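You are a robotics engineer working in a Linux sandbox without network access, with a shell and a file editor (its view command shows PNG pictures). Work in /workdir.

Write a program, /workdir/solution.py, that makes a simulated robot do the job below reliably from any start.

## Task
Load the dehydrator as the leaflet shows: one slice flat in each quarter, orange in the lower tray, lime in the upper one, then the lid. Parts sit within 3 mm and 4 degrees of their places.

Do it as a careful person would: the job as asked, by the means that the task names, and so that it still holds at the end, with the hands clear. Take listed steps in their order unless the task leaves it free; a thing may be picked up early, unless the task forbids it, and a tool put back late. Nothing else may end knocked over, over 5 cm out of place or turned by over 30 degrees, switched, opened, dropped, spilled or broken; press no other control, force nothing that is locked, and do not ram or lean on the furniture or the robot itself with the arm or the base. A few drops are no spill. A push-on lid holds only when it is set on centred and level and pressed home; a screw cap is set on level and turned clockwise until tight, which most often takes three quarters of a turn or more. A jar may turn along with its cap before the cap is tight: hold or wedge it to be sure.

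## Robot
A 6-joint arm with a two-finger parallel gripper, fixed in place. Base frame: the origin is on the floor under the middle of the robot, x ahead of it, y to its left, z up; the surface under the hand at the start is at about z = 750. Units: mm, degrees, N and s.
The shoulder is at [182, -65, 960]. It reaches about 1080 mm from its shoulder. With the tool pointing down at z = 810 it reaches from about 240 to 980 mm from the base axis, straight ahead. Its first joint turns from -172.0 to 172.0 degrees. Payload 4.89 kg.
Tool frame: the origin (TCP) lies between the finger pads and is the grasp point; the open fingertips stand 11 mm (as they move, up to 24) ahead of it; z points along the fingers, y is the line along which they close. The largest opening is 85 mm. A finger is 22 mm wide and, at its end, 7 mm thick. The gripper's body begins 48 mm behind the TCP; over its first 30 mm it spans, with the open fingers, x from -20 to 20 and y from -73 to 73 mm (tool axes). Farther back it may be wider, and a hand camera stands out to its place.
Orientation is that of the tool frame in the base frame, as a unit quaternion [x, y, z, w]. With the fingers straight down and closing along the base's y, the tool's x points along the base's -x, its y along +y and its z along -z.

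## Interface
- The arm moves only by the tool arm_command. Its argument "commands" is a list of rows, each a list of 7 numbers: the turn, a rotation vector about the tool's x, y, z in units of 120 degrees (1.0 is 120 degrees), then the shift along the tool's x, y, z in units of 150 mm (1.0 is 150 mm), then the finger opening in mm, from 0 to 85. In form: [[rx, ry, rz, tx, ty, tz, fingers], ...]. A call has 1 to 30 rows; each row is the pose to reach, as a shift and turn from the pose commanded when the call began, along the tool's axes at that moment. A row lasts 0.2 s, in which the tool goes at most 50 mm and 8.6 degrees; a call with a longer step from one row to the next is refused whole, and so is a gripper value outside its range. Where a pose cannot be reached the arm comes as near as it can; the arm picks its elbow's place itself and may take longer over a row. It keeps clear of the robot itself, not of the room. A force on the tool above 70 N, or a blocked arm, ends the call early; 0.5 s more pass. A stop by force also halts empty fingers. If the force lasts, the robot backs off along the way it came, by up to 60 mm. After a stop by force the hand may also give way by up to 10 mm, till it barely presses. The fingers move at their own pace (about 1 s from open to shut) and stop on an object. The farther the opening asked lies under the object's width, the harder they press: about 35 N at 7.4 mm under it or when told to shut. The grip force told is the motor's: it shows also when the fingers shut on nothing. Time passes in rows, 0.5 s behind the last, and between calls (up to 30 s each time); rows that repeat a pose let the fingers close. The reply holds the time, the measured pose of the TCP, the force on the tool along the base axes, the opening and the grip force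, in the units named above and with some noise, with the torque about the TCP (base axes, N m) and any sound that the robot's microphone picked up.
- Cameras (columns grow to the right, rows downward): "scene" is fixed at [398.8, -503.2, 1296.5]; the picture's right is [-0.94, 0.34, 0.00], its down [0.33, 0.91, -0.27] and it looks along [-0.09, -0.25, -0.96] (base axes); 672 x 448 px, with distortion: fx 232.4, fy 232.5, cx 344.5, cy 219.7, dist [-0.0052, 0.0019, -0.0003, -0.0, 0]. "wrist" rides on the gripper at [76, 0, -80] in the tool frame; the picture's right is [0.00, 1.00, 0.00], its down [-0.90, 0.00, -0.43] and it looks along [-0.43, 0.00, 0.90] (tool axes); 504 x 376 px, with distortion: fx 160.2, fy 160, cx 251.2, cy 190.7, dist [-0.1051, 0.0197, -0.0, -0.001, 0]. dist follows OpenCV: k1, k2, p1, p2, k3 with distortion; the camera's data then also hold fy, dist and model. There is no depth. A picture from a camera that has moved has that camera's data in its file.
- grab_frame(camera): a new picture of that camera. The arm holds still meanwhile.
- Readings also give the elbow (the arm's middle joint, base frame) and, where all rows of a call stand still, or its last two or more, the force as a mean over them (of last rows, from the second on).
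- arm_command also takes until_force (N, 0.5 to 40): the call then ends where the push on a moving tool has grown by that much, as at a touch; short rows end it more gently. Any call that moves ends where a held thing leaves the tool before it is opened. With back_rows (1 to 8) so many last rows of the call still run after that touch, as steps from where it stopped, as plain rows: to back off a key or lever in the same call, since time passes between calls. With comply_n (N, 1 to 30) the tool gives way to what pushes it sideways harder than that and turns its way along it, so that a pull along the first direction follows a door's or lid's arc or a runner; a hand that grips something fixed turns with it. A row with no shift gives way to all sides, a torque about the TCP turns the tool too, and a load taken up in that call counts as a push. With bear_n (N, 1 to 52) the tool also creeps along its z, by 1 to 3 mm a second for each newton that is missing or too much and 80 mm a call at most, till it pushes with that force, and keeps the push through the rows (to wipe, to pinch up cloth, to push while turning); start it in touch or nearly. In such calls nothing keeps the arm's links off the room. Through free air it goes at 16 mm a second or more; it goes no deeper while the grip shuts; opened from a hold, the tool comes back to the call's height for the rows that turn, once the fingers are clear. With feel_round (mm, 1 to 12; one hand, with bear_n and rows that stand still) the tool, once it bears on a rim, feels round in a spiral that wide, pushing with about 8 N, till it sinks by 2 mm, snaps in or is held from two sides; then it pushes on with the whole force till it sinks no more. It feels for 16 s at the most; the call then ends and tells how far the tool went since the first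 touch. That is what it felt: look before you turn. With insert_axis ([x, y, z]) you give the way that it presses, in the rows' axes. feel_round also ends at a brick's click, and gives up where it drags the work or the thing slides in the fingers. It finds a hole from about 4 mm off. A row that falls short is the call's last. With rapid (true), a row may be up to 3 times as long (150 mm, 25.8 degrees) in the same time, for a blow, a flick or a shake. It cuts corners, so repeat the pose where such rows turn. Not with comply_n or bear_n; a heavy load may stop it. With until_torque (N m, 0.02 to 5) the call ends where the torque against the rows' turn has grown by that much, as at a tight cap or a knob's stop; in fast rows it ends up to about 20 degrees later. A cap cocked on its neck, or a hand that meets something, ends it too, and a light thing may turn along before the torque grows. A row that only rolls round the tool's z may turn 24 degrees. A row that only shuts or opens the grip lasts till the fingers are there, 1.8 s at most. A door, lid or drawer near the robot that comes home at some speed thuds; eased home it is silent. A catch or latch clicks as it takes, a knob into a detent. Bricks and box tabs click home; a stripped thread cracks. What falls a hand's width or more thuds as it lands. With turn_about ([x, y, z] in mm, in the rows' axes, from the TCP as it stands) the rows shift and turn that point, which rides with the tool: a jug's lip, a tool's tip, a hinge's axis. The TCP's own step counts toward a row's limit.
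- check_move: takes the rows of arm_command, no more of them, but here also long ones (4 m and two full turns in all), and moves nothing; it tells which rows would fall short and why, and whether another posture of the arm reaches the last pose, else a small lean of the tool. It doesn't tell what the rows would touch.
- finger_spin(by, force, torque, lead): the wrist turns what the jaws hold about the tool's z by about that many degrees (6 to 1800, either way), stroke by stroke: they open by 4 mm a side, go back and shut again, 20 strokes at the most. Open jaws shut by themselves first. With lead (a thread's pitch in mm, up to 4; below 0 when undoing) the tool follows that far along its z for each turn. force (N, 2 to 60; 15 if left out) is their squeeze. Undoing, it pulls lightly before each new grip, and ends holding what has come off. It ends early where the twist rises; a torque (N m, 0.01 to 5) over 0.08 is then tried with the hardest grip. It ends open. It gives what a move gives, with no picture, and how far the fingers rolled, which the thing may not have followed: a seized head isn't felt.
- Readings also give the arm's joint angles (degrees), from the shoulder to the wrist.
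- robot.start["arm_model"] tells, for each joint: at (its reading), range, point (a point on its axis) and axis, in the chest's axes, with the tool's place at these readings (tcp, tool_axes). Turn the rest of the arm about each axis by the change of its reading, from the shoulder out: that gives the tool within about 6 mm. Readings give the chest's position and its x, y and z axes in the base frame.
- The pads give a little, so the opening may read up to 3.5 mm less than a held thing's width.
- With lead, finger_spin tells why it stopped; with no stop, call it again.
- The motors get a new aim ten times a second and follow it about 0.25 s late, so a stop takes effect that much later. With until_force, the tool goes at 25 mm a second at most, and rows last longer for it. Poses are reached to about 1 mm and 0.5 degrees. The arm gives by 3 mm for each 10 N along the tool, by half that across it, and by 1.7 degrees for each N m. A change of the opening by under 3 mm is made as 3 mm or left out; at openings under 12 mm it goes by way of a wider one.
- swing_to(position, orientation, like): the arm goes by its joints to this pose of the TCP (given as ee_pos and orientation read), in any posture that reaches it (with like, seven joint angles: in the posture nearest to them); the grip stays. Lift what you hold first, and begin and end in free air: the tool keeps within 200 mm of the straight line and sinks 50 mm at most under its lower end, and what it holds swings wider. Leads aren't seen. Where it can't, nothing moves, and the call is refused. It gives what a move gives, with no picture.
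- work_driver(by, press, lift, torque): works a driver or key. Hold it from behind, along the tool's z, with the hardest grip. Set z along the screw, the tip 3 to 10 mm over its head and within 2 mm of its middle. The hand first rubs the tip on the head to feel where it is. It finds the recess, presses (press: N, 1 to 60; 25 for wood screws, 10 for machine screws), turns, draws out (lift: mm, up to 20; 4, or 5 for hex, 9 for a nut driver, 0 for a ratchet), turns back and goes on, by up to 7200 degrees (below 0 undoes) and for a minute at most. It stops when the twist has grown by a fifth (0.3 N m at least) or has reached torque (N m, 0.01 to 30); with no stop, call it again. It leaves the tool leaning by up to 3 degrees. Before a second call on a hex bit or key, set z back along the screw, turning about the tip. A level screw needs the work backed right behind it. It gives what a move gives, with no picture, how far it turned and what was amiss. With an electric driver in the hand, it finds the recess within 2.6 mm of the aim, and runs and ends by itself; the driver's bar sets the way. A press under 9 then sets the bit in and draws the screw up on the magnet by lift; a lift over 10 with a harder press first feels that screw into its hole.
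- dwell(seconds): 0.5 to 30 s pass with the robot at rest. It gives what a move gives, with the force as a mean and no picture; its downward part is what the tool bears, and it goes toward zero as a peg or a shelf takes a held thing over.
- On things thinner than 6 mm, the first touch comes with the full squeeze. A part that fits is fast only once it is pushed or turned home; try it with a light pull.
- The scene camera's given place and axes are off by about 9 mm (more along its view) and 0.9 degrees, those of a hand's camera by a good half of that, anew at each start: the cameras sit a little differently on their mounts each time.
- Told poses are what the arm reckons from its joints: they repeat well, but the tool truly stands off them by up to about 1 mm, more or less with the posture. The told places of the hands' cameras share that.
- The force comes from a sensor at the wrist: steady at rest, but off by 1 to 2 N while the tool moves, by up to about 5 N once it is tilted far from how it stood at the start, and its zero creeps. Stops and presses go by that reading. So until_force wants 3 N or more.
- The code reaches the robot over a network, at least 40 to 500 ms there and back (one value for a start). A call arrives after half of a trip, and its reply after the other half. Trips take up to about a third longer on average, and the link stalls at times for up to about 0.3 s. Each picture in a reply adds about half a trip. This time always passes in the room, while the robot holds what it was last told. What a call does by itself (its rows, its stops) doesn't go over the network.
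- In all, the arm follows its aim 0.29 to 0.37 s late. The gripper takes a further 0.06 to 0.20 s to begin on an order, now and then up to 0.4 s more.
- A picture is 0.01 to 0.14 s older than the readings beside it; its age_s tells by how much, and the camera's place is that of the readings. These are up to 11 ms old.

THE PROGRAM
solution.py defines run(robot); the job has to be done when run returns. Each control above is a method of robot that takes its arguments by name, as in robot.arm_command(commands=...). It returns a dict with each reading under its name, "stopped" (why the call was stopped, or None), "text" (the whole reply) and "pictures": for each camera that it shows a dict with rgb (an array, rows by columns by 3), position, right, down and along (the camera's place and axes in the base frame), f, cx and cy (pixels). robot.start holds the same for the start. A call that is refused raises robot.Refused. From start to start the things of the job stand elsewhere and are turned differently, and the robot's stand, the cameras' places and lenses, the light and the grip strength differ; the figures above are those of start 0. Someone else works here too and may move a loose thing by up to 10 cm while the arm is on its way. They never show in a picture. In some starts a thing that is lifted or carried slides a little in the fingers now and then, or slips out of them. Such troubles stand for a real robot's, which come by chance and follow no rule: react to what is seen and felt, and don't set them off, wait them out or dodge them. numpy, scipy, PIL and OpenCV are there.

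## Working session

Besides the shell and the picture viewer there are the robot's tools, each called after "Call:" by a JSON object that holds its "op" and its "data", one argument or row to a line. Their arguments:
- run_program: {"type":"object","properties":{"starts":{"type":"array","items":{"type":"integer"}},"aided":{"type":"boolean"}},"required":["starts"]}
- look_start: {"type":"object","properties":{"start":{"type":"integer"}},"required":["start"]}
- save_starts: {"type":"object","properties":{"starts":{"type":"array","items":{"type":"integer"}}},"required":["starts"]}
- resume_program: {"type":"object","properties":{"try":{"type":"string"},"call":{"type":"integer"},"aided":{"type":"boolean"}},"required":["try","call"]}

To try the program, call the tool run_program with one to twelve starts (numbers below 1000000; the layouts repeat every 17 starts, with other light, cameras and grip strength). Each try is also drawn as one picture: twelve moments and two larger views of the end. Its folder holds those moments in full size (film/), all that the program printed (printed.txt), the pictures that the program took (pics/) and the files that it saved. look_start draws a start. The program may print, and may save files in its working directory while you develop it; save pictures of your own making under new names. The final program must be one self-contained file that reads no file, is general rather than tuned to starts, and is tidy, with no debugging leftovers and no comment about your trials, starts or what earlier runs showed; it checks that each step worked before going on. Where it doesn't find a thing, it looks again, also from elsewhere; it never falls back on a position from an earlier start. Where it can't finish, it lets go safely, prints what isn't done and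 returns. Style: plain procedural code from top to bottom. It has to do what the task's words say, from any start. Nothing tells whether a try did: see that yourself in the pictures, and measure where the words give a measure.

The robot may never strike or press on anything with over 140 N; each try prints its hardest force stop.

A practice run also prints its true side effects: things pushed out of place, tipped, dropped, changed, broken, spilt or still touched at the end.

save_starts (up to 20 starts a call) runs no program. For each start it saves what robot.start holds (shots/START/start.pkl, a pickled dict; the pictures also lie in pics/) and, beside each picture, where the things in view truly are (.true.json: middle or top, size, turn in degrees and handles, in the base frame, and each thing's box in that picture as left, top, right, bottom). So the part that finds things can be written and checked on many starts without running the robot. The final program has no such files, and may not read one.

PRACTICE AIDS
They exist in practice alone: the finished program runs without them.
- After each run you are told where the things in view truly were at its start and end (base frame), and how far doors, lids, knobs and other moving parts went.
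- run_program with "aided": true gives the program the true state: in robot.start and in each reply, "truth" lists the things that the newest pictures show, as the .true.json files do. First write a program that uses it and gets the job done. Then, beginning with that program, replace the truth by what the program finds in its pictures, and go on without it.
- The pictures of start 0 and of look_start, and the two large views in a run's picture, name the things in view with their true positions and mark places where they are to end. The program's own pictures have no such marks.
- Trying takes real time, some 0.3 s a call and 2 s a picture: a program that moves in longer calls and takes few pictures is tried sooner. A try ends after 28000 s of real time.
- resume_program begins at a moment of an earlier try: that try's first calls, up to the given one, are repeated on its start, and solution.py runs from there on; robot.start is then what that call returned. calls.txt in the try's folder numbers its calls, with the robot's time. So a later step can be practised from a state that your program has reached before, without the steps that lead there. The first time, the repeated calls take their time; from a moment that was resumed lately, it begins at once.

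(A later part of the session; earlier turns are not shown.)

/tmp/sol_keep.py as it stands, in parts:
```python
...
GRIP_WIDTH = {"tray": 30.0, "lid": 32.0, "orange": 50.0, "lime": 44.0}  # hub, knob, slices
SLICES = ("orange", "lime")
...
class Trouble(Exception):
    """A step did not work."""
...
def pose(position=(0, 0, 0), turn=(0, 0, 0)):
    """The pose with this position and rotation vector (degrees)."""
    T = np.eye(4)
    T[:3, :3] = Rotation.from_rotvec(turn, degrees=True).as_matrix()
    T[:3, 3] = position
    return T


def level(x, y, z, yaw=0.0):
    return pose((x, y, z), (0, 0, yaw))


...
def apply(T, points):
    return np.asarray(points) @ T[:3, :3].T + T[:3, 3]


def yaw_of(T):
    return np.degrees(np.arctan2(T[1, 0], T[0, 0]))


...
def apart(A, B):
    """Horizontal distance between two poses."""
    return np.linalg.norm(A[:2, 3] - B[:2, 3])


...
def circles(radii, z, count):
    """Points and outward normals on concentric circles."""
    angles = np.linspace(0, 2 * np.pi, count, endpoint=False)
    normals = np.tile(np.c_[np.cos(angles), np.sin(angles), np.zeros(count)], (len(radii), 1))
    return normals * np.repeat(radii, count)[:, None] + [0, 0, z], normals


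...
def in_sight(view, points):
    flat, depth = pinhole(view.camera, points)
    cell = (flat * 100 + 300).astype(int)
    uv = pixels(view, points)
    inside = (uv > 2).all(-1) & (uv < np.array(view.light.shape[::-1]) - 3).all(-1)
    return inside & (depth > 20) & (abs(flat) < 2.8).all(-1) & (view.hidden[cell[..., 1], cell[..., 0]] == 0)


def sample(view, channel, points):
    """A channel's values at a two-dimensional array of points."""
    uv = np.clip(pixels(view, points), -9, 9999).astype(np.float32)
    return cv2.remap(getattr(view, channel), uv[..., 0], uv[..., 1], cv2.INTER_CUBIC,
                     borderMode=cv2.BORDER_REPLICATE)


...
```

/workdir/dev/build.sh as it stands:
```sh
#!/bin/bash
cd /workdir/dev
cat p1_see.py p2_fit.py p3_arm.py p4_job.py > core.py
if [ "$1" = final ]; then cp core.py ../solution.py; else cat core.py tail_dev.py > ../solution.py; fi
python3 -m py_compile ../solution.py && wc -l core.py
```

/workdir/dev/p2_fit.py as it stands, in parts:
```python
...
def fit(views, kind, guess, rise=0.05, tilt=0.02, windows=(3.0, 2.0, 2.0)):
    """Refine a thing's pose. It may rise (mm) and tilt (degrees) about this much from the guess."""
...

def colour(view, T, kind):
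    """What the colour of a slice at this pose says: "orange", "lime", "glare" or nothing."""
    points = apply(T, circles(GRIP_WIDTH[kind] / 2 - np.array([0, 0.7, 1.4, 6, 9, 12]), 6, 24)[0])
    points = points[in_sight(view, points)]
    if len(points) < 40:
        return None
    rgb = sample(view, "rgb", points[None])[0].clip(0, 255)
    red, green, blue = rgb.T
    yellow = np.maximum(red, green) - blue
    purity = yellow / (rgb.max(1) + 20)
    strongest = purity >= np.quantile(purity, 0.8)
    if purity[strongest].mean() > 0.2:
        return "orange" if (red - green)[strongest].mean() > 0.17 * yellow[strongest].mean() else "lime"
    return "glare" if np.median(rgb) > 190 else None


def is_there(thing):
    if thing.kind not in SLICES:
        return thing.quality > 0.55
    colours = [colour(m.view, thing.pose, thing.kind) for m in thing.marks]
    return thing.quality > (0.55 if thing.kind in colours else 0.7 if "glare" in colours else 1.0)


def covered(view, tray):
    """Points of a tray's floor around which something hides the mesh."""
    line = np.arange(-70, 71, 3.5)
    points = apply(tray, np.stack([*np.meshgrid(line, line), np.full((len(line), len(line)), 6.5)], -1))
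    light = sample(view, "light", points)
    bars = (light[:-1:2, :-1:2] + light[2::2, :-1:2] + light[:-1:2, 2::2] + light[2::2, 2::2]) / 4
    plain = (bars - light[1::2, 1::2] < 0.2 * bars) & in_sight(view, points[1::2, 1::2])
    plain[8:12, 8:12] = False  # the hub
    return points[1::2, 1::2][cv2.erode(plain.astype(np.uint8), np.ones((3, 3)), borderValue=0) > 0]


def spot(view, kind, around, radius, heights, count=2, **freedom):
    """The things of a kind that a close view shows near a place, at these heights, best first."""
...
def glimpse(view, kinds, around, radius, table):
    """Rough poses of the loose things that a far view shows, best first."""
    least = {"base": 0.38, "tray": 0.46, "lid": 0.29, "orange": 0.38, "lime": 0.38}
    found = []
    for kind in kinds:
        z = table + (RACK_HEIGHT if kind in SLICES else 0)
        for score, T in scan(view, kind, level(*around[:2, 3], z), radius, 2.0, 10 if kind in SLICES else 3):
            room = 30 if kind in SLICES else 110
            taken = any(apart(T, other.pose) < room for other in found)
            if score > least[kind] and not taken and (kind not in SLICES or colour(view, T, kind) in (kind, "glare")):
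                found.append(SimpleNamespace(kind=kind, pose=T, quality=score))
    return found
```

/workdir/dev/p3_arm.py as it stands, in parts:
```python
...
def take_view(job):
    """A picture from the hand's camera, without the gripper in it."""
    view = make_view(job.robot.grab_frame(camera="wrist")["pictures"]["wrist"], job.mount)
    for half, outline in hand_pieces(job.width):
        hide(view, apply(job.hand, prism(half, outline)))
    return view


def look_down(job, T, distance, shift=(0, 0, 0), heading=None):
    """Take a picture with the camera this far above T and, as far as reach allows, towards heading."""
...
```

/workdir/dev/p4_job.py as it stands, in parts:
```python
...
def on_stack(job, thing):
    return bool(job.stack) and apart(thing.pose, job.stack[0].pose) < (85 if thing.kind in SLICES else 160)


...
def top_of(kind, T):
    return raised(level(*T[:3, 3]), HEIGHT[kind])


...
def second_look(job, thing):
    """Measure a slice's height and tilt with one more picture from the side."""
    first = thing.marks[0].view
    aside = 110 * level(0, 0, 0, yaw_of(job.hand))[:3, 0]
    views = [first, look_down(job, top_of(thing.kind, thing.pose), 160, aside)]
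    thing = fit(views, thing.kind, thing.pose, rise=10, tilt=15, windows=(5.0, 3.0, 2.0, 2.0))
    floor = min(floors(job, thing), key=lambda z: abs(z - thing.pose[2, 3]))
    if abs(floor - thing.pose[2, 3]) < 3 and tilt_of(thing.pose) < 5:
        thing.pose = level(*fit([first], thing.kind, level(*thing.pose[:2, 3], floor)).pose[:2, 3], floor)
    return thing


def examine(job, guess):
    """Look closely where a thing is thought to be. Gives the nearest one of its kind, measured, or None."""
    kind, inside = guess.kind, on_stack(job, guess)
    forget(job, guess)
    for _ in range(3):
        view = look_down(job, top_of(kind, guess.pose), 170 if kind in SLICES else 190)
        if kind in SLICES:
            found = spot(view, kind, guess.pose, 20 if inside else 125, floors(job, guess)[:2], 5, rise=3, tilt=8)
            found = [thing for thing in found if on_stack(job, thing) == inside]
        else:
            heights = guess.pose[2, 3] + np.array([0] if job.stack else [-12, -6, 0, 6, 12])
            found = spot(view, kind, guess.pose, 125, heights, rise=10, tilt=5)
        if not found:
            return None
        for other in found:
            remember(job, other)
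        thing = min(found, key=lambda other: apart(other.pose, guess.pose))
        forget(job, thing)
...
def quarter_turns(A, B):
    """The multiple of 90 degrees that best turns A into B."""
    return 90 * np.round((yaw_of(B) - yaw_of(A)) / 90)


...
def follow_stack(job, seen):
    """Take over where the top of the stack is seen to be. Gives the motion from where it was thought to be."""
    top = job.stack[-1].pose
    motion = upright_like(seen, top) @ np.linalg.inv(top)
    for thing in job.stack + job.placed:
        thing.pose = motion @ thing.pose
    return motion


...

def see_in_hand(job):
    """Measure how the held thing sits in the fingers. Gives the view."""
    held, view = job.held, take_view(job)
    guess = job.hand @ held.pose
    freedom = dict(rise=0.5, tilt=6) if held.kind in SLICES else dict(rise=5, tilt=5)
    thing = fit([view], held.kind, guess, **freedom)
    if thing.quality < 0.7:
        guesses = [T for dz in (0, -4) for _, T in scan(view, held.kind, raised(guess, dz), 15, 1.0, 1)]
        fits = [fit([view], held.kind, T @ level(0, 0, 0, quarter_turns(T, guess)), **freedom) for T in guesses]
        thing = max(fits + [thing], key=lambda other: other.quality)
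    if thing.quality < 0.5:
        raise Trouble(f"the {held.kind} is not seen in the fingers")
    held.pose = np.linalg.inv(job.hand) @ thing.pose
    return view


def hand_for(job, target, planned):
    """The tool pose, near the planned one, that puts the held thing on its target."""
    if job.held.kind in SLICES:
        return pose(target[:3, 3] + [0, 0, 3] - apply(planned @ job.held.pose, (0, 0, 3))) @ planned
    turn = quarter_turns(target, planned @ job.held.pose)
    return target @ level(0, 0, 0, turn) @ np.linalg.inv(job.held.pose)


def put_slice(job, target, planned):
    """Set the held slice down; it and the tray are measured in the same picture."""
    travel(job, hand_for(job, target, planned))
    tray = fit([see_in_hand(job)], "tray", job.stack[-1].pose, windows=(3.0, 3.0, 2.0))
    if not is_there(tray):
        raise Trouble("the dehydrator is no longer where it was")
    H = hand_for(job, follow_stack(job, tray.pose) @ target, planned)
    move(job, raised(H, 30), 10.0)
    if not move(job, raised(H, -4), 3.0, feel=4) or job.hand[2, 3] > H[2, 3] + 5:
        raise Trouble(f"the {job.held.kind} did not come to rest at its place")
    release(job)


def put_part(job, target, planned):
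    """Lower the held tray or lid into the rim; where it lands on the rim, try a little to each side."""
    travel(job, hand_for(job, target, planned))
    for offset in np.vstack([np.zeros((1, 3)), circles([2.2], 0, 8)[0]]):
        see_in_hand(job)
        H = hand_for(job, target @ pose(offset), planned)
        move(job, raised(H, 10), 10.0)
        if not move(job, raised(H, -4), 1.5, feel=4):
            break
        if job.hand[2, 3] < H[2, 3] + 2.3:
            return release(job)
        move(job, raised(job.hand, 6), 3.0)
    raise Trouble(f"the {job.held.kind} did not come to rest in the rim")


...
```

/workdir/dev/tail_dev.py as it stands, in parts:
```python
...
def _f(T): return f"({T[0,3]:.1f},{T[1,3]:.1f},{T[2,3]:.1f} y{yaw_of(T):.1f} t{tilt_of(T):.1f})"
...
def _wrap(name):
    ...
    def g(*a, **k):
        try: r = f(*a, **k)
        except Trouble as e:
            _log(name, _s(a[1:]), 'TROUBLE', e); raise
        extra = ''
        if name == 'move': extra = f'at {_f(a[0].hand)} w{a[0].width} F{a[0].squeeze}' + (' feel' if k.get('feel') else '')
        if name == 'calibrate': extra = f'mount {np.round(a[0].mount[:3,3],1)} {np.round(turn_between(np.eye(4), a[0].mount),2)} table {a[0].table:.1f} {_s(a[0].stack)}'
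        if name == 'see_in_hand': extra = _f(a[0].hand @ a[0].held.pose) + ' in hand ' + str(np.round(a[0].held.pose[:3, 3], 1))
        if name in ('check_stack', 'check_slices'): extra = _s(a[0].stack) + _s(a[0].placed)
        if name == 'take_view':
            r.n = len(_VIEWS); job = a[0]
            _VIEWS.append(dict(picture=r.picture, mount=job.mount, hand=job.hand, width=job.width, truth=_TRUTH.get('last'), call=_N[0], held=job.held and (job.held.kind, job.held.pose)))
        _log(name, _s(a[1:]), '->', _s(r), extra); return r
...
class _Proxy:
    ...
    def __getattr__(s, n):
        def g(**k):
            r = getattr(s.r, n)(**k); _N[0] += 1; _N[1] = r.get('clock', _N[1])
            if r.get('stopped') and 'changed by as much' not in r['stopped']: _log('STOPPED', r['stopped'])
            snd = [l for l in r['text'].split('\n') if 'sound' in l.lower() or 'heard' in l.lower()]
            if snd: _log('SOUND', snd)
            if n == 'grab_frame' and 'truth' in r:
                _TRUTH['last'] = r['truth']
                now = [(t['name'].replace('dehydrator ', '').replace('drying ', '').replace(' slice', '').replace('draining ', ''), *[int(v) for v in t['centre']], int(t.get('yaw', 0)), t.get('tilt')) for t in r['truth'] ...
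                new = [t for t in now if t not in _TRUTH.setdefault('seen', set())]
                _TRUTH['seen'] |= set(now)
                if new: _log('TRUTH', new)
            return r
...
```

```bash
cd /workdir/dev; python3 - <<'EOF'
s=open('p2_fit.py').read()
old=s[s.index('def colour('):s.index('def covered(')]
new='''def colour(view, T, kind):
    """What the rind of a slice at this pose shows: "orange", "lime", "glare" or nothing."""
    points = apply(T, circles(GRIP_WIDTH[kind] / 2 - np.array([0, 0.7, 1.4, 2.1]), 6, 24)[0])
    points = points[in_sight(view, points)]
    if len(points) < 30:
        return None
    rgb = sample(view, "rgb", points[None])[0].clip(0, 255)
    red, green, blue = rgb.T
    yellow = np.maximum(red, green) - blue
    purity = yellow / (rgb.max(1) + 20)
    if np.quantile(purity, 0.75) < 0.15:
        return "glare" if np.median(rgb) > 160 else None
    redness = ((red - green) / (yellow.clip(0) + 5))[purity >= np.median(purity)]
    return "orange" if np.quantile(redness, [0.05, 0.6]).mean() > 0.1 else "lime"


def is_there(thing):
    return thing.quality > 0.55


def has_colour(view, thing):
    return colour(view, thing.pose, thing.kind) in (thing.kind, "glare")


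'''
s=s.replace(old,new)
s=s.replace('''            if score > least[kind] and not taken and (kind not in SLICES or colour(view, T, kind) in (kind, "glare")):
                found.append(SimpleNamespace(kind=kind, pose=T, quality=score))
''','''            thing = SimpleNamespace(kind=kind, pose=T, quality=score)
            if score > least[kind] and not taken and (kind not in SLICES or has_colour(view, thing)):
                found.append(thing)
''')
open('p2_fit.py','w').write(s)
s=open('p4_job.py').read()
s=s.replace('''    aside = 110 * level(0, 0, 0, yaw_of(job.hand))[:3, 0]
    views = [first, look_down(job, top_of(thing.kind, thing.pose), 160, aside)]
''','''    towards = job.stack[0].pose[:3, 3] - (0 if on_stack(job, thing) else 400) * job.inwards
    aside = (towards - thing.pose[:3, 3]) * [1, 1, 0]
    views = [first, look_down(job, top_of(thing.kind, thing.pose), 160, 100 * aside / np.linalg.norm(aside))]
''')
s=s.replace('''            found = [thing for thing in found if on_stack(job, thing) == inside]
''','''            found = [thing for thing in found if inside or has_colour(view, thing) and not on_stack(job, thing)]
''')
s=s.replace('''def see_in_hand(job):
    """Measure how the held thing sits in the fingers. Gives the view."""
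    held, view = job.held, take_view(job)
''','''def see_in_hand(job, view):
    """Measure how the held thing sits in the fingers."""
    held = job.held
''').replace('''    held.pose = np.linalg.inv(job.hand) @ thing.pose
    return view
''','''    held.pose = np.linalg.inv(job.hand) @ thing.pose
''')
s=s.replace('''    tray = fit([see_in_hand(job)], "tray", job.stack[-1].pose, windows=(3.0, 3.0, 2.0))
    if not is_there(tray):
        raise Trouble("the dehydrator is no longer where it was")
    H = hand_for(job, follow_stack(job, tray.pose) @ target, planned)
''','''    view, top = take_view(job), job.stack[-1].pose
    for tray in spot(view, "tray", top, 110, [top[2, 3]], 1, rise=1.5):
        if apart(tray.pose, top) > 4:
            raise Trouble("the dehydrator is no longer where it was")
        seen = tray.pose @ level(0, 0, 0, quarter_turns(tray.pose, top))
        view.camera = top @ np.linalg.inv(seen) @ view.camera
    see_in_hand(job, view)
    H = hand_for(job, target, planned)
''')
s=s.replace('''    for offset in np.vstack([np.zeros((1, 3)), circles([2.2], 0, 8)[0]]):
        see_in_hand(job)
        H = hand_for(job, target @ pose(offset), planned)
''','''    for x, y in ((0, 0), (1.5, 1.5), (-1.5, -1.5), (1.5, -1.5), (-1.5, 1.5)):
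        see_in_hand(job, take_view(job))
        H = hand_for(job, target @ level(x, y, 0), planned)
''')
s=s.replace('''    """Take over where the top of the stack is seen to be. Gives the motion from where it was thought to be."""''','''    """Take over where the top of the stack is seen to be."""''').replace('''        thing.pose = motion @ thing.pose
    return motion
''','''        thing.pose = motion @ thing.pose
''')
open('p4_job.py','w').write(s)
s=open('tail_dev.py').read()
s=s.replace("extra = _f(a[0].hand @ a[0].held.pose) + ' in hand ' + str(np.round(a[0].held.pose[:3, 3], 1))","extra = a[0].held.kind + _f(a[0].hand @ a[0].held.pose) + ' in hand ' + str(np.round(a[0].held.pose[:3, 3], 1))")
s=s.replace("if 'yaw' in t]","if 'yaw' in t and any(k in t['name'] for k in ('dehyd', 'tray', 'slice', 'rack', 'leaflet'))]")
open('tail_dev.py','w').write(s)
EOF
./build.sh
cd ../runs; for r in 009* 012*; do echo -n "$r: "; grep see_in_hand $r/log.txt | sed -E 's/.* t([0-9.]+)\) in hand \[ *([-0-9.]+) +([-0-9.]+) +([-0-9.]+) *\]/\2,\4(\1)/' | head -12 | tr '\n' ' '; echo; done; grep -E "TRUTH.*base|check_stack|pick \[" 012_start12/log.txt | head -6 | cut -c1-150;  grep -E "TRUTH.*'lid'" 012_start8/log.txt | cut -c1-30
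```

```text
1086 core.py
009_start0: -3.8,38.2(0.5) 0.5,18.4(1.4) -1.7,19.5(3.1) -1.1,19.5(2.2) -0.2,18.8(2.6) -0.,37.8(0.3) -1.2,19.8(0.4) 0.,20.2(1.2) 1.1,19.4(1.3) 0.9,20.5(0.8) -0.8,34.8(0.4) 
009_start2: -0.3,36.5(0.4) -0.6,19.5(1.6) -1.1,19.2(1.3) -1.7,19.6(1.1) -0.3,19.2(1.5) -2.9,37.8(0.3) 0.7,20.3(0.5) 0.2,20.4(0.1) -0.8,20.6(0.7) -1.3,21.4(2.1) 
009_start3: 1.2,37.6(0.3) -0.9,19.4(0.9) -1.5,22.2(1.9) -1.3,19.2(0.9) -0.7,18.7(0.5) 0.4,19.4(2.3) 0.2,21.2(2.7) -1.6,21.3(0.8) -6.,38.4(0.3) -2.1,20.4(2.7) -1.4,21.9(0.8) -0.4,19.9(2.1) 
009_start4: -3.3,37.9(0.5) -2.2,19.2(2.0) 1.9,19.4(0.7) -1.1,19.(2.5) 1.3,19.5(0.8) -0.6,23.2(0.6) 0.1,19.9(0.9) -0.2,20.1(1.2) 1.,19.2(1.2) -0.5,19.1(1.8) -0.2,18.9(1.8) -0.2,20.9(1.2) 
012_start10: -12.,38.4(0.2) -3.1,20.9(3.7) -0.3,19.4(0.8) -0.6,19.2(3.0) -1.6,21.7(2.0) -0.2,19.4(1.4) -0.8,21.4(2.2) -0.7,21.6(2.8) -1.3,21.5(2.4) -1.5,21.7(2.0) -0.3,19.1(1.0) -0.2,38.(0.1) 
012_start12: -9.9,37.9(0.1) -9.8,38.1(0.1) -10.3,37.8(0.1) -9.9,37.8(0.3) -10.4,38.1(0.2) -10.1,38.3(0.2) -10.3,38.(0.2) -10.3,38.2(0.1) -10.2,37.9(0.1) -9.9,37.9(0.2) -0.8,19.(0.4) -1.1,19.6(1.5) 
012_start15: -2.5,39.2(0.1) -1.4,19.7(0.7) -0.1,19.7(0.8) -1.2,19.7(1.9) -0.6,21.6(0.7) 0.2,36.5(0.0) 0.8,20.7(0.8) 1.,20.2(1.4) 0.8,19.6(1.1) 0.1,20.2(0.8) -12.5,35.6(0.3) 
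012_start16: -11.6,37.8(0.2) -1.,21.1(0.6) -1.3,20.(0.9) 1.1,19.2(1.3) -0.8,18.5(1.5) 0.4,22.3(1.0) -0.8,22.5(1.2) 0.2,37.9(0.0) -2.7,21.7(2.0) 1.1,20.6(0.7) 0.6,20.7(1.3) 0.1,20.9(2.1) 
012_start5: -3.3,37.7(0.4) -0.6,18.9(2.5) -0.9,19.4(0.8) -1.5,19.4(2.4) -0.5,21.8(1.9) -1.3,21.8(3.3) -0.4,21.6(2.3) -1.4,21.5(2.6) -0.5,21.8(1.6) -1.1,21.8(2.0) -1.4,22.2(1.0) -1.2,21.4(2.7) 
012_start6: -4.4,37.7(0.2) -2.,18.8(1.2) -1.7,19.3(1.0) 
012_start7: -2.9,39.(0.4) -1.6,19.6(2.3) -0.9,19.8(2.1) -0.3,19.1(0.6) -0.3,21.9(1.0) -1.,19.7(0.8) -0.2,37.4(0.4) -1.,20.(0.6) -0.1,20.4(0.7) -0.2,20.3(0.3) 0.2,22.7(0.8) 4.7,36.6(0.4) 
012_start8: -10.6,38.1(0.2) 0.7,19.3(0.5) -0.8,18.9(2.9) -0.2,19.5(1.1) -0.1,19.6(1.7) 1.,37.1(0.2) 0.6,19.8(1.7) -0.4,19.8(1.2) -0.,20.7(1.4) 0.4,20.7(1.7) 0.1,36.2(3.5) 
[2 12s] TRUTH [('base', 423, -761, 781, -180, 0), ('tray', 613, -783, 765, 178, 0), ('orange', 680, -614, 767, 179, 0), ('orange', 615, -612, 767, -14
[28 72s] check_stack [] -> view10 [base(423.4,-762.6,749.6 y0.2 t0.0)q0.95][]
[30 76s] TRUTH [('base', 379, -745, 781, -180, 0)]
[37 86s] pick [tray(614.1,-783.4,750.2 y87.7 t0.0)q0.97 cost 19.4 pick (612.0,-783.0,789.5 y-12.3 t18.0) place (421.3,-762.3,845.9 y-9.8 t18.0) open 4
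[84 149s] check_stack [] -> view23 [base(379.9,-745.9,749.6 y0.3 t0.0)q0.95][]
[93 163s] pick [tray(613.9,-783.9,749.9 y87.8 t0.0)q0.98 cost 19.3 pick (611.8,-783.4,789.2 y-12.2 t18.0) place (377.8,-745.5,845.9 y-9.7 t18.0) open 
[2 12s] TRUTH [('base', 445, -
[248 375s] TRUTH [('lid', 18, 
[251 381s] TRUTH [('lid', 20, 
[267 416s] TRUTH [('lid', 446,
[273 426s] TRUTH [('lime', 409
```

```bash
cd /workdir/dev && cat build.sh && wc -l p*.py && cat p1_see.py p2_fit.py
```

```text
#!/bin/bash
cd /workdir/dev
cat p1_see.py p2_fit.py p3_arm.py p4_job.py > core.py
if [ "$1" = final ]; then cp core.py ../solution.py; else cat core.py tail_dev.py > ../solution.py; fi
python3 -m py_compile ../solution.py && wc -l core.py
  243 p1_see.py
  137 p2_fit.py
  277 p3_arm.py
  429 p4_job.py
 1086 total
"""Load the dehydrator: tray, four orange slices, tray, four lime slices, lid.

Poses are 4x4 matrices in the base frame (mm). A thing is a dict with its kind and
the pose of the middle of its underside. Things are found by matching models of
their edges to the pictures, and every step is looked at before the next begins.
"""
from types import SimpleNamespace

import cv2
import numpy as np
from scipy.ndimage import gaussian_filter1d
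from scipy.spatial.transform import Rotation

# The parts, with heights above each one's underside.
HEIGHT = {"base": 62.0, "tray": 30.0, "lid": 30.0, "orange": 6.0, "lime": 6.0}
GRIP_WIDTH = {"tray": 30.0, "lid": 32.0, "orange": 50.0, "lime": 44.0}  # hub, knob, slices
SLICES = ("orange", "lime")
BASE_FLOOR = 55.0
TRAY_FLOOR = 7.0
RACK_HEIGHT = 14.0
NESTING = 5.0  # a tray's or the lid's foot sinks this far into the rim below
QUARTER = 41.0  # the leaflet has each slice this far from both ribs
TABLE_GUESS = 750.0
CAMERA_IN_TOOL = np.array([76.0, 0.0, -80.0])


class Trouble(Exception):
    """A step did not work."""


# ---------------------------------------------------------------- geometry

def pose(position=(0, 0, 0), turn=(0, 0, 0)):
    """The pose with this position and rotation vector (degrees)."""
    T = np.eye(4)
    T[:3, :3] = Rotation.from_rotvec(turn, degrees=True).as_matrix()
    T[:3, 3] = position
    return T


def level(x, y, z, yaw=0.0):
    return pose((x, y, z), (0, 0, yaw))


def raised(T, height):
    return pose((0, 0, height)) @ T


def apply(T, points):
    return np.asarray(points) @ T[:3, :3].T + T[:3, 3]


def yaw_of(T):
    return np.degrees(np.arctan2(T[1, 0], T[0, 0]))


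def tilt_of(T):
    return np.degrees(np.arccos(min(1.0, abs(T[2, 2]))))


def apart(A, B):
    """Horizontal distance between two poses."""
    return np.linalg.norm(A[:2, 3] - B[:2, 3])


def turn_between(A, B):
    """Rotation vector (degrees, in A's axes) that turns A into B."""
    return Rotation.from_matrix(A[:3, :3].T @ B[:3, :3]).as_rotvec(degrees=True)


# ---------------------------------------------------------------- edge models

def circles(radii, z, count):
    """Points and outward normals on concentric circles."""
    angles = np.linspace(0, 2 * np.pi, count, endpoint=False)
    normals = np.tile(np.c_[np.cos(angles), np.sin(angles), np.zeros(count)], (len(radii), 1))
    return normals * np.repeat(radii, count)[:, None] + [0, 0, z], normals


def squares(distances, z, spread):
    """Points and outward normals on lines that repeat every quarter turn."""
    points = np.array([[d, s, z] for d in distances for s in spread], float)
    turns = [level(0, 0, 0, yaw) for yaw in (0, 90, 180, 270)]
    return (np.vstack([apply(T, points) for T in turns]),
            np.repeat([T[:3, 0] for T in turns], len(points), axis=0))


def edges(shape, look, channel="light", coarse=True, fine=True):
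    """Edges that look like a bright or dark line, like stripes, or like a step that is bright or dark inside."""
    return SimpleNamespace(points=shape[0], normals=shape[1], channel=channel, coarse=coarse, fine=fine,
                           order=1 if look.endswith("inside") else 2,
                           sign={"bright": -1, "dark": 1, "stripes": 0}[look.split()[0]])


SIDE = np.linspace(-70, 70, 21)
MODELS = {
    "base": [edges(circles(10.8 + 6.76 * np.arange(2, 9), BASE_FLOOR, 25), "dark line", coarse=False),
             edges(circles([20, 33, 46, 59], BASE_FLOOR, 23), "stripes", fine=False),
             edges(squares([77], 58.5, SIDE), "dark line"),
             edges(squares([76], 57, SIDE), "bright inside", fine=False)],
    "tray": [edges(squares([78.4], 30, SIDE), "bright line"),
             edges(circles([13.2], 24.5, 20), "bright line"),
             edges(squares([0], 12, np.linspace(24, 66, 7)), "bright line"),
             edges(squares([14, 63], 6.5, np.arange(-59.5, 60, 14)), "bright line", coarse=False)],
    "lid": [edges(squares([42, 50, 58], 9, np.linspace(-21, 21, 9)), "dark line"),
            edges(squares([79.5], 9, SIDE), "bright inside", "blue", fine=False),
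            edges(circles([16], 30, 20), "dark inside", fine=False)],
    "orange": [edges(circles([23.6], 6, 48), "bright inside")],
    "lime": [edges(circles([20.6], 6, 48), "bright inside")],
}


def finger_reach(opening):
    """How far the fingertips stand ahead of the TCP."""
    return np.sqrt(57.5 ** 2 - (opening / 2 - 5.5) ** 2) - 33.15


def hand_pieces(opening):
    """The gripper as convex pieces: half their width along x, and their outline in (y, z)."""
    y, z = opening / 2, finger_reach(opening)
    finger = [(11, [(y, z), (y + 7, z), (y + 7, z - 38), (y, z - 38)]),
              (8, [(y + 7, z - 6), (y + 14, z - 38), (y + 7, z - 38)]),
              (14, [(y + 2, z - 38), (y + 14, z - 38), (y + 31, z - 46), (y + 31, z - 57), (y + 2, z - 50)]),
              (20, [(y + 3, z - 39), (y + 14, z - 42), (24, -72), (10, -72)]),
              (10, [(y + 31, z - 48), (68, -72), (52, -72), (y + 18, z - 52)])]
    mirrored = [(half, [(-a, b) for a, b in outline]) for half, outline in finger]
    return finger + mirrored + [(20, [(-20, -48), (20, -48), (20, -72), (-20, -72)]),
                                (36, [(-25, -62), (25, -62), (25, -72), (-25, -72)])]


def prism(half, outline, steps=1):
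    """Points along the edges of a piece of the gripper."""
    corners = np.array(outline, float)
    ring = np.vstack([corners + (np.roll(corners, -1, 0) - corners) * i / steps for i in range(steps)])
    return np.vstack([np.c_[np.full(len(ring), x), ring] for x in (-half, 0, half)])


# ---------------------------------------------------------------- pictures

def make_view(picture, mount=np.eye(4)):
    """A picture with its camera's pose, corrected by mount, and the channels to search in."""
    told = np.eye(4)
    told[:3] = np.array([picture[key] for key in ("right", "down", "along", "position")]).T
    rgb = picture["rgb"].astype(np.float32)
    return SimpleNamespace(picture=picture, told=told, camera=told @ mount, rgb=rgb,
                           light=rgb.mean(2), blue=(rgb[..., 2] - rgb[..., 0]) / (rgb.mean(2) + 30),
                           hidden=np.zeros((600, 600), np.uint8))


def pinhole(camera, points):
    """Undistorted picture coordinates of points, and their depth."""
    local = (points - camera[:3, 3]) @ camera[:3, :3]
    return np.clip(local[..., :2] / np.maximum(local[..., 2:], 1.0), -2.9, 2.9), local[..., 2]


def pixels(view, points, camera=None):
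    picture = view.picture
    flat, _ = pinhole(view.camera if camera is None else camera, points)
    x, y = flat[..., 0], flat[..., 1]
    k1, k2, p1, p2, k3 = picture.get("dist", np.zeros(5))
    r2 = x * x + y * y
    scale = 1 + r2 * (k1 + r2 * (k2 + r2 * k3))
    u = x * scale + 2 * p1 * x * y + p2 * (r2 + 2 * x * x)
    v = y * scale + 2 * p2 * x * y + p1 * (r2 + 2 * y * y)
    return np.stack([picture["cx"] + picture["f"] * u, picture["cy"] + picture.get("fy", picture["f"]) * v], -1)


def hide(view, points):
    """Leave out of all matching what lies behind the convex hull of these points."""
    hull = cv2.convexHull((pinhole(view.camera, points)[0] * 100 + 300).astype(np.int32))
    cv2.fillConvexPoly(view.hidden, hull, 1)
    cv2.polylines(view.hidden, [hull], True, 1, 4)


def in_sight(view, points):
    flat, depth = pinhole(view.camera, points)
    cell = (flat * 100 + 300).astype(int)
    uv = pixels(view, points)
    inside = (uv > 2).all(-1) & (uv < np.array(view.light.shape[::-1]) - 3).all(-1)
    return inside & (depth > 20) & (abs(flat) < 2.8).all(-1) & (view.hidden[cell[..., 1], cell[..., 0]] == 0)


def sample(view, channel, points):
    """A channel's values at a two-dimensional array of points."""
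    uv = np.clip(pixels(view, points), -9, 9999).astype(np.float32)
    return cv2.remap(getattr(view, channel), uv[..., 0], uv[..., 1], cv2.INTER_CUBIC,
                     borderMode=cv2.BORDER_REPLICATE)


def grain(view, T):
    """Millimetres to a pixel at this place."""
    return np.linalg.norm(T[:3, 3] - view.camera[:3, 3]) / view.picture["f"]


# ---------------------------------------------------------------- finding things

def edge_maps(view, group, points):
    """How well each point of a plane shows the group's kind of edge, for 24 directions of its normal."""
    image = sample(view, group.channel, points)
    image = np.log(np.maximum(image, 0) + 15) if group.channel == "light" else image * 2
    image = cv2.GaussianBlur(image, (0, 0), 0.8)
    seen = cv2.erode(in_sight(view, points).astype(np.float32), np.ones((3, 3)))
    normals = [(float(np.cos(angle)), float(np.sin(angle))) for angle in np.radians(15 * np.arange(24))]
    if group.order == 1:
        dy, dx = np.gradient(image)
        scale = group.sign * seen / (np.hypot(dx, dy) + 0.03)
        maps = [(c * dx + s * dy) * scale for c, s in normals]
        return [m * m * m for m in maps]
    xx, yy, xy = (cv2.Sobel(image, cv2.CV_32F, *axes) / 4 for axes in ((2, 0), (0, 2), (1, 1)))
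    scale = seen / (np.sqrt(xx * xx + yy * yy + 2 * xy * xy) + 0.012)
    maps = [(c * c * xx + 2 * c * s * xy + s * s * yy) * scale for c, s in normals[:12]]
    if group.sign == 0:
        return [1.5 * cv2.blur(abs(maps[i]) - abs(maps[i - 6]), (3, 3)) for i in range(12)] * 2
    return [group.sign * m for m in maps] * 2


def scan(view, kind, around, radius, step, count=3):
    """The best matches (score, pose) of a kind in the plane of the pose around, within radius of it."""
    span, rim = int(radius / step), int((30 if kind in SLICES else 112) / step)
    line = np.arange(-span - rim, span + rim + 1) * step
    plane = np.stack([*np.meshgrid(line, line), np.zeros((len(line), len(line)))], -1)
    yaws = [0] if kind in SLICES else np.linspace(0, 90, int(55 / step), endpoint=False)
    scores = np.zeros((len(yaws), 2 * span + 1, 2 * span + 1), np.float32)
    groups = [group for group in MODELS[kind] if group.coarse]
    for group in groups:
        maps = edge_maps(view, group, apply(around, plane + [0, 0, group.points[0, 2]]))
        skip = 1 + len(group.points) // 50
        for score, yaw in zip(scores, yaws):
            turn = level(0, 0, 0, yaw)
            cells = np.rint(apply(turn, group.points[::skip]) / step).astype(int) + rim
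            normals = apply(turn, group.normals[::skip])
            bins = np.rint(np.degrees(np.arctan2(normals[:, 1], normals[:, 0])) / 15).astype(int) % 24
            total = np.zeros_like(score)
            for (x, y, _), direction in zip(cells, bins):
                total += maps[direction][y:y + 2 * span + 1, x:x + 2 * span + 1]
            score += total / (len(cells) * len(groups))
    best, found = scores.max(0), []
    for _ in range(count):
        y, x = np.unravel_index(best.argmax(), best.shape)
        found.append((best[y, x], around @ level((x - span) * step, (y - span) * step, 0,
                                                 yaws[scores[:, y, x].argmax()])))
        cv2.circle(best, (int(x), int(y)), int(rim * 0.8), -1.0, -1)
    return found


def measure(view, kind, T, window):
    """Search across each edge of the model, window mm to either side, for the picture's edge."""
    size = grain(view, T)
    step = size / 4
    points, normals, places, across, looked_at = [], [], [], [], 0
    for group in (group for group in MODELS[kind] if group.fine):
        visible = in_sight(view, apply(T, group.points))
        if not visible.any():
            continue
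        looked_at += visible.sum()
        P, N = group.points[visible], group.normals[visible]
        tangent = np.cross(N, [0, 0, 1])
        sigma = max(0.85 * size, 0.55 * group.order) / step
        inner, margin = int(max(window, size) / step) + 1, int(3 * sigma)
        offsets = np.arange(-inner - margin, inner + margin + 1) * step
        lines = P[:, None] + offsets[:, None] * N[:, None]
        values = np.mean([sample(view, group.channel, apply(T, lines + side * tangent[:, None]))
                          for side in (-1.2, 0, 1.2)], 0)
        mean = values.mean(1, keepdims=True)
        response = gaussian_filter1d((values - mean) / (mean + 15), sigma, order=group.order)
        response = group.sign * sigma ** group.order * response[:, margin:-margin]
        peak = response.argmax(1)
        good = (peak > 0) & (peak < 2 * inner) & (response.max(1) > 0.012)
        before, at, after = (response[good, peak[good] + i] for i in (-1, 0, 1))
        shift = (peak[good] - inner + 0.5 * (before - after) / (before - 2 * at + after - 1e-9)) * step
        edge = P[good] + shift[:, None] * N[good]
        place = pixels(view, apply(T, edge))
        along = pixels(view, apply(T, edge + tangent[good])) - place
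        points.append(P[good])
        normals.append(N[good])
        places.append(place)
        across.append(along[:, ::-1] * [1, -1] / (np.linalg.norm(along, axis=1, keepdims=True) + 1e-9))
    return SimpleNamespace(view=view, looked_at=looked_at,
                           points=np.vstack(points + [np.zeros((0, 3))]),
                           normals=np.vstack(normals + [np.zeros((0, 3))]),
                           places=np.vstack(places + [np.zeros((0, 2))]),
                           across=np.vstack(across + [np.zeros((0, 2))]))


def misfit(marks, T, growth=0.0, camera=None):
    """Pixels between the measured edges and the model at T."""
    model = pixels(marks.view, apply(T, marks.points + growth * marks.normals), camera)
    return ((model - marks.places) * marks.across).sum(1)


def solve(errors, slack, x):
    """Robust least squares from x on; slack tells how far each unknown may be expected to leave zero."""
    prior = 0.25 / np.square(slack)
    for scale in (4, 2, 1, 0.6, 0.4, 0.4, 0.4):
        e = errors(x)
        J = np.stack([(errors(x + nudge) - e) * 1e3 for nudge in np.eye(len(x)) * 1e-3], 1)
        weighted = J.T / (1 + (e / scale) ** 2)
        x = x - np.linalg.solve(weighted @ J + np.diag(prior), weighted @ e + prior * x)
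    return x


def fit(views, kind, guess, rise=0.05, tilt=0.02, windows=(3.0, 2.0, 2.0)):
    """Refine a thing's pose. It may rise (mm) and tilt (degrees) about this much from the guess."""
    round_one = kind in SLICES
    slack = [20, 20, rise, tilt, tilt, 0.01 if round_one else 10, 0.5 if round_one else 0.01]
    x = np.zeros(7)

    def errors(x):
        return np.concatenate([misfit(m, guess @ pose(x[:3], x[3:6]), x[6]) for m in marks])

    for window in windows:
        marks = [measure(view, kind, guess @ pose(x[:3], x[3:6]), window) for view in views]
        x = solve(errors, slack, x)
    everything = len(views) * sum(len(group.points) for group in MODELS[kind] if group.fine)
    looked_at = max(sum(m.looked_at for m in marks), 0.35 * everything)
    quality = (abs(errors(x)) < 0.6).sum() / looked_at if abs(x[6]) < 1.3 else 0.0
    return SimpleNamespace(kind=kind, pose=guess @ pose(x[:3], x[3:6]), quality=quality, marks=marks)


def colour(view, T, kind):
    """What the rind of a slice at this pose shows: "orange", "lime", "glare" or nothing."""
    points = apply(T, circles(GRIP_WIDTH[kind] / 2 - np.array([0, 0.7, 1.4, 2.1]), 6, 24)[0])
    points = points[in_sight(view, points)]
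    if len(points) < 30:
        return None
    rgb = sample(view, "rgb", points[None])[0].clip(0, 255)
    red, green, blue = rgb.T
    yellow = np.maximum(red, green) - blue
    purity = yellow / (rgb.max(1) + 20)
    if np.quantile(purity, 0.75) < 0.15:
        return "glare" if np.median(rgb) > 160 else None
    redness = ((red - green) / (yellow.clip(0) + 5))[purity >= np.median(purity)]
    return "orange" if np.quantile(redness, [0.05, 0.6]).mean() > 0.1 else "lime"


def is_there(thing):
    return thing.quality > 0.55


def has_colour(view, thing):
    return colour(view, thing.pose, thing.kind) in (thing.kind, "glare")


def covered(view, tray):
    """Points of a tray's floor around which something hides the mesh."""
    line = np.arange(-70, 71, 3.5)
    points = apply(tray, np.stack([*np.meshgrid(line, line), np.full((len(line), len(line)), 6.5)], -1))
    light = sample(view, "light", points)
    bars = (light[:-1:2, :-1:2] + light[2::2, :-1:2] + light[:-1:2, 2::2] + light[2::2, 2::2]) / 4
    plain = (bars - light[1::2, 1::2] < 0.2 * bars) & in_sight(view, points[1::2, 1::2])
    plain[8:12, 8:12] = False  # the hub
    return points[1::2, 1::2][cv2.erode(plain.astype(np.uint8), np.ones((3, 3)), borderValue=0) > 0]


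def spot(view, kind, around, radius, heights, count=2, **freedom):
    """The things of a kind that a close view shows near a place, at these heights, best first."""
    step = float(np.clip(grain(view, around), 1.25, 2.0))
    matches = [match for z in heights
               for match in scan(view, kind, level(*around[:2, 3], z), radius, step, count)]
    fits = [fit([view], kind, T, **freedom) for score, T in matches if score > 0.2]
    found = []
    for thing in sorted(filter(is_there, fits), key=lambda thing: -thing.quality):
        if all(apart(thing.pose, other.pose) > 20 for other in found):
            found.append(thing)
    return found


def glimpse(view, kinds, around, radius, table):
    """Rough poses of the loose things that a far view shows, best first."""
    least = {"base": 0.38, "tray": 0.46, "lid": 0.29, "orange": 0.38, "lime": 0.38}
    found = []
    for kind in kinds:
        z = table + (RACK_HEIGHT if kind in SLICES else 0)
        for score, T in scan(view, kind, level(*around[:2, 3], z), radius, 2.0, 10 if kind in SLICES else 3):
            room = 30 if kind in SLICES else 110
            taken = any(apart(T, other.pose) < room for other in found)
            thing = SimpleNamespace(kind=kind, pose=T, quality=score)
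            if score > least[kind] and not taken and (kind not in SLICES or has_colour(view, thing)):
                found.append(thing)
    return found
```

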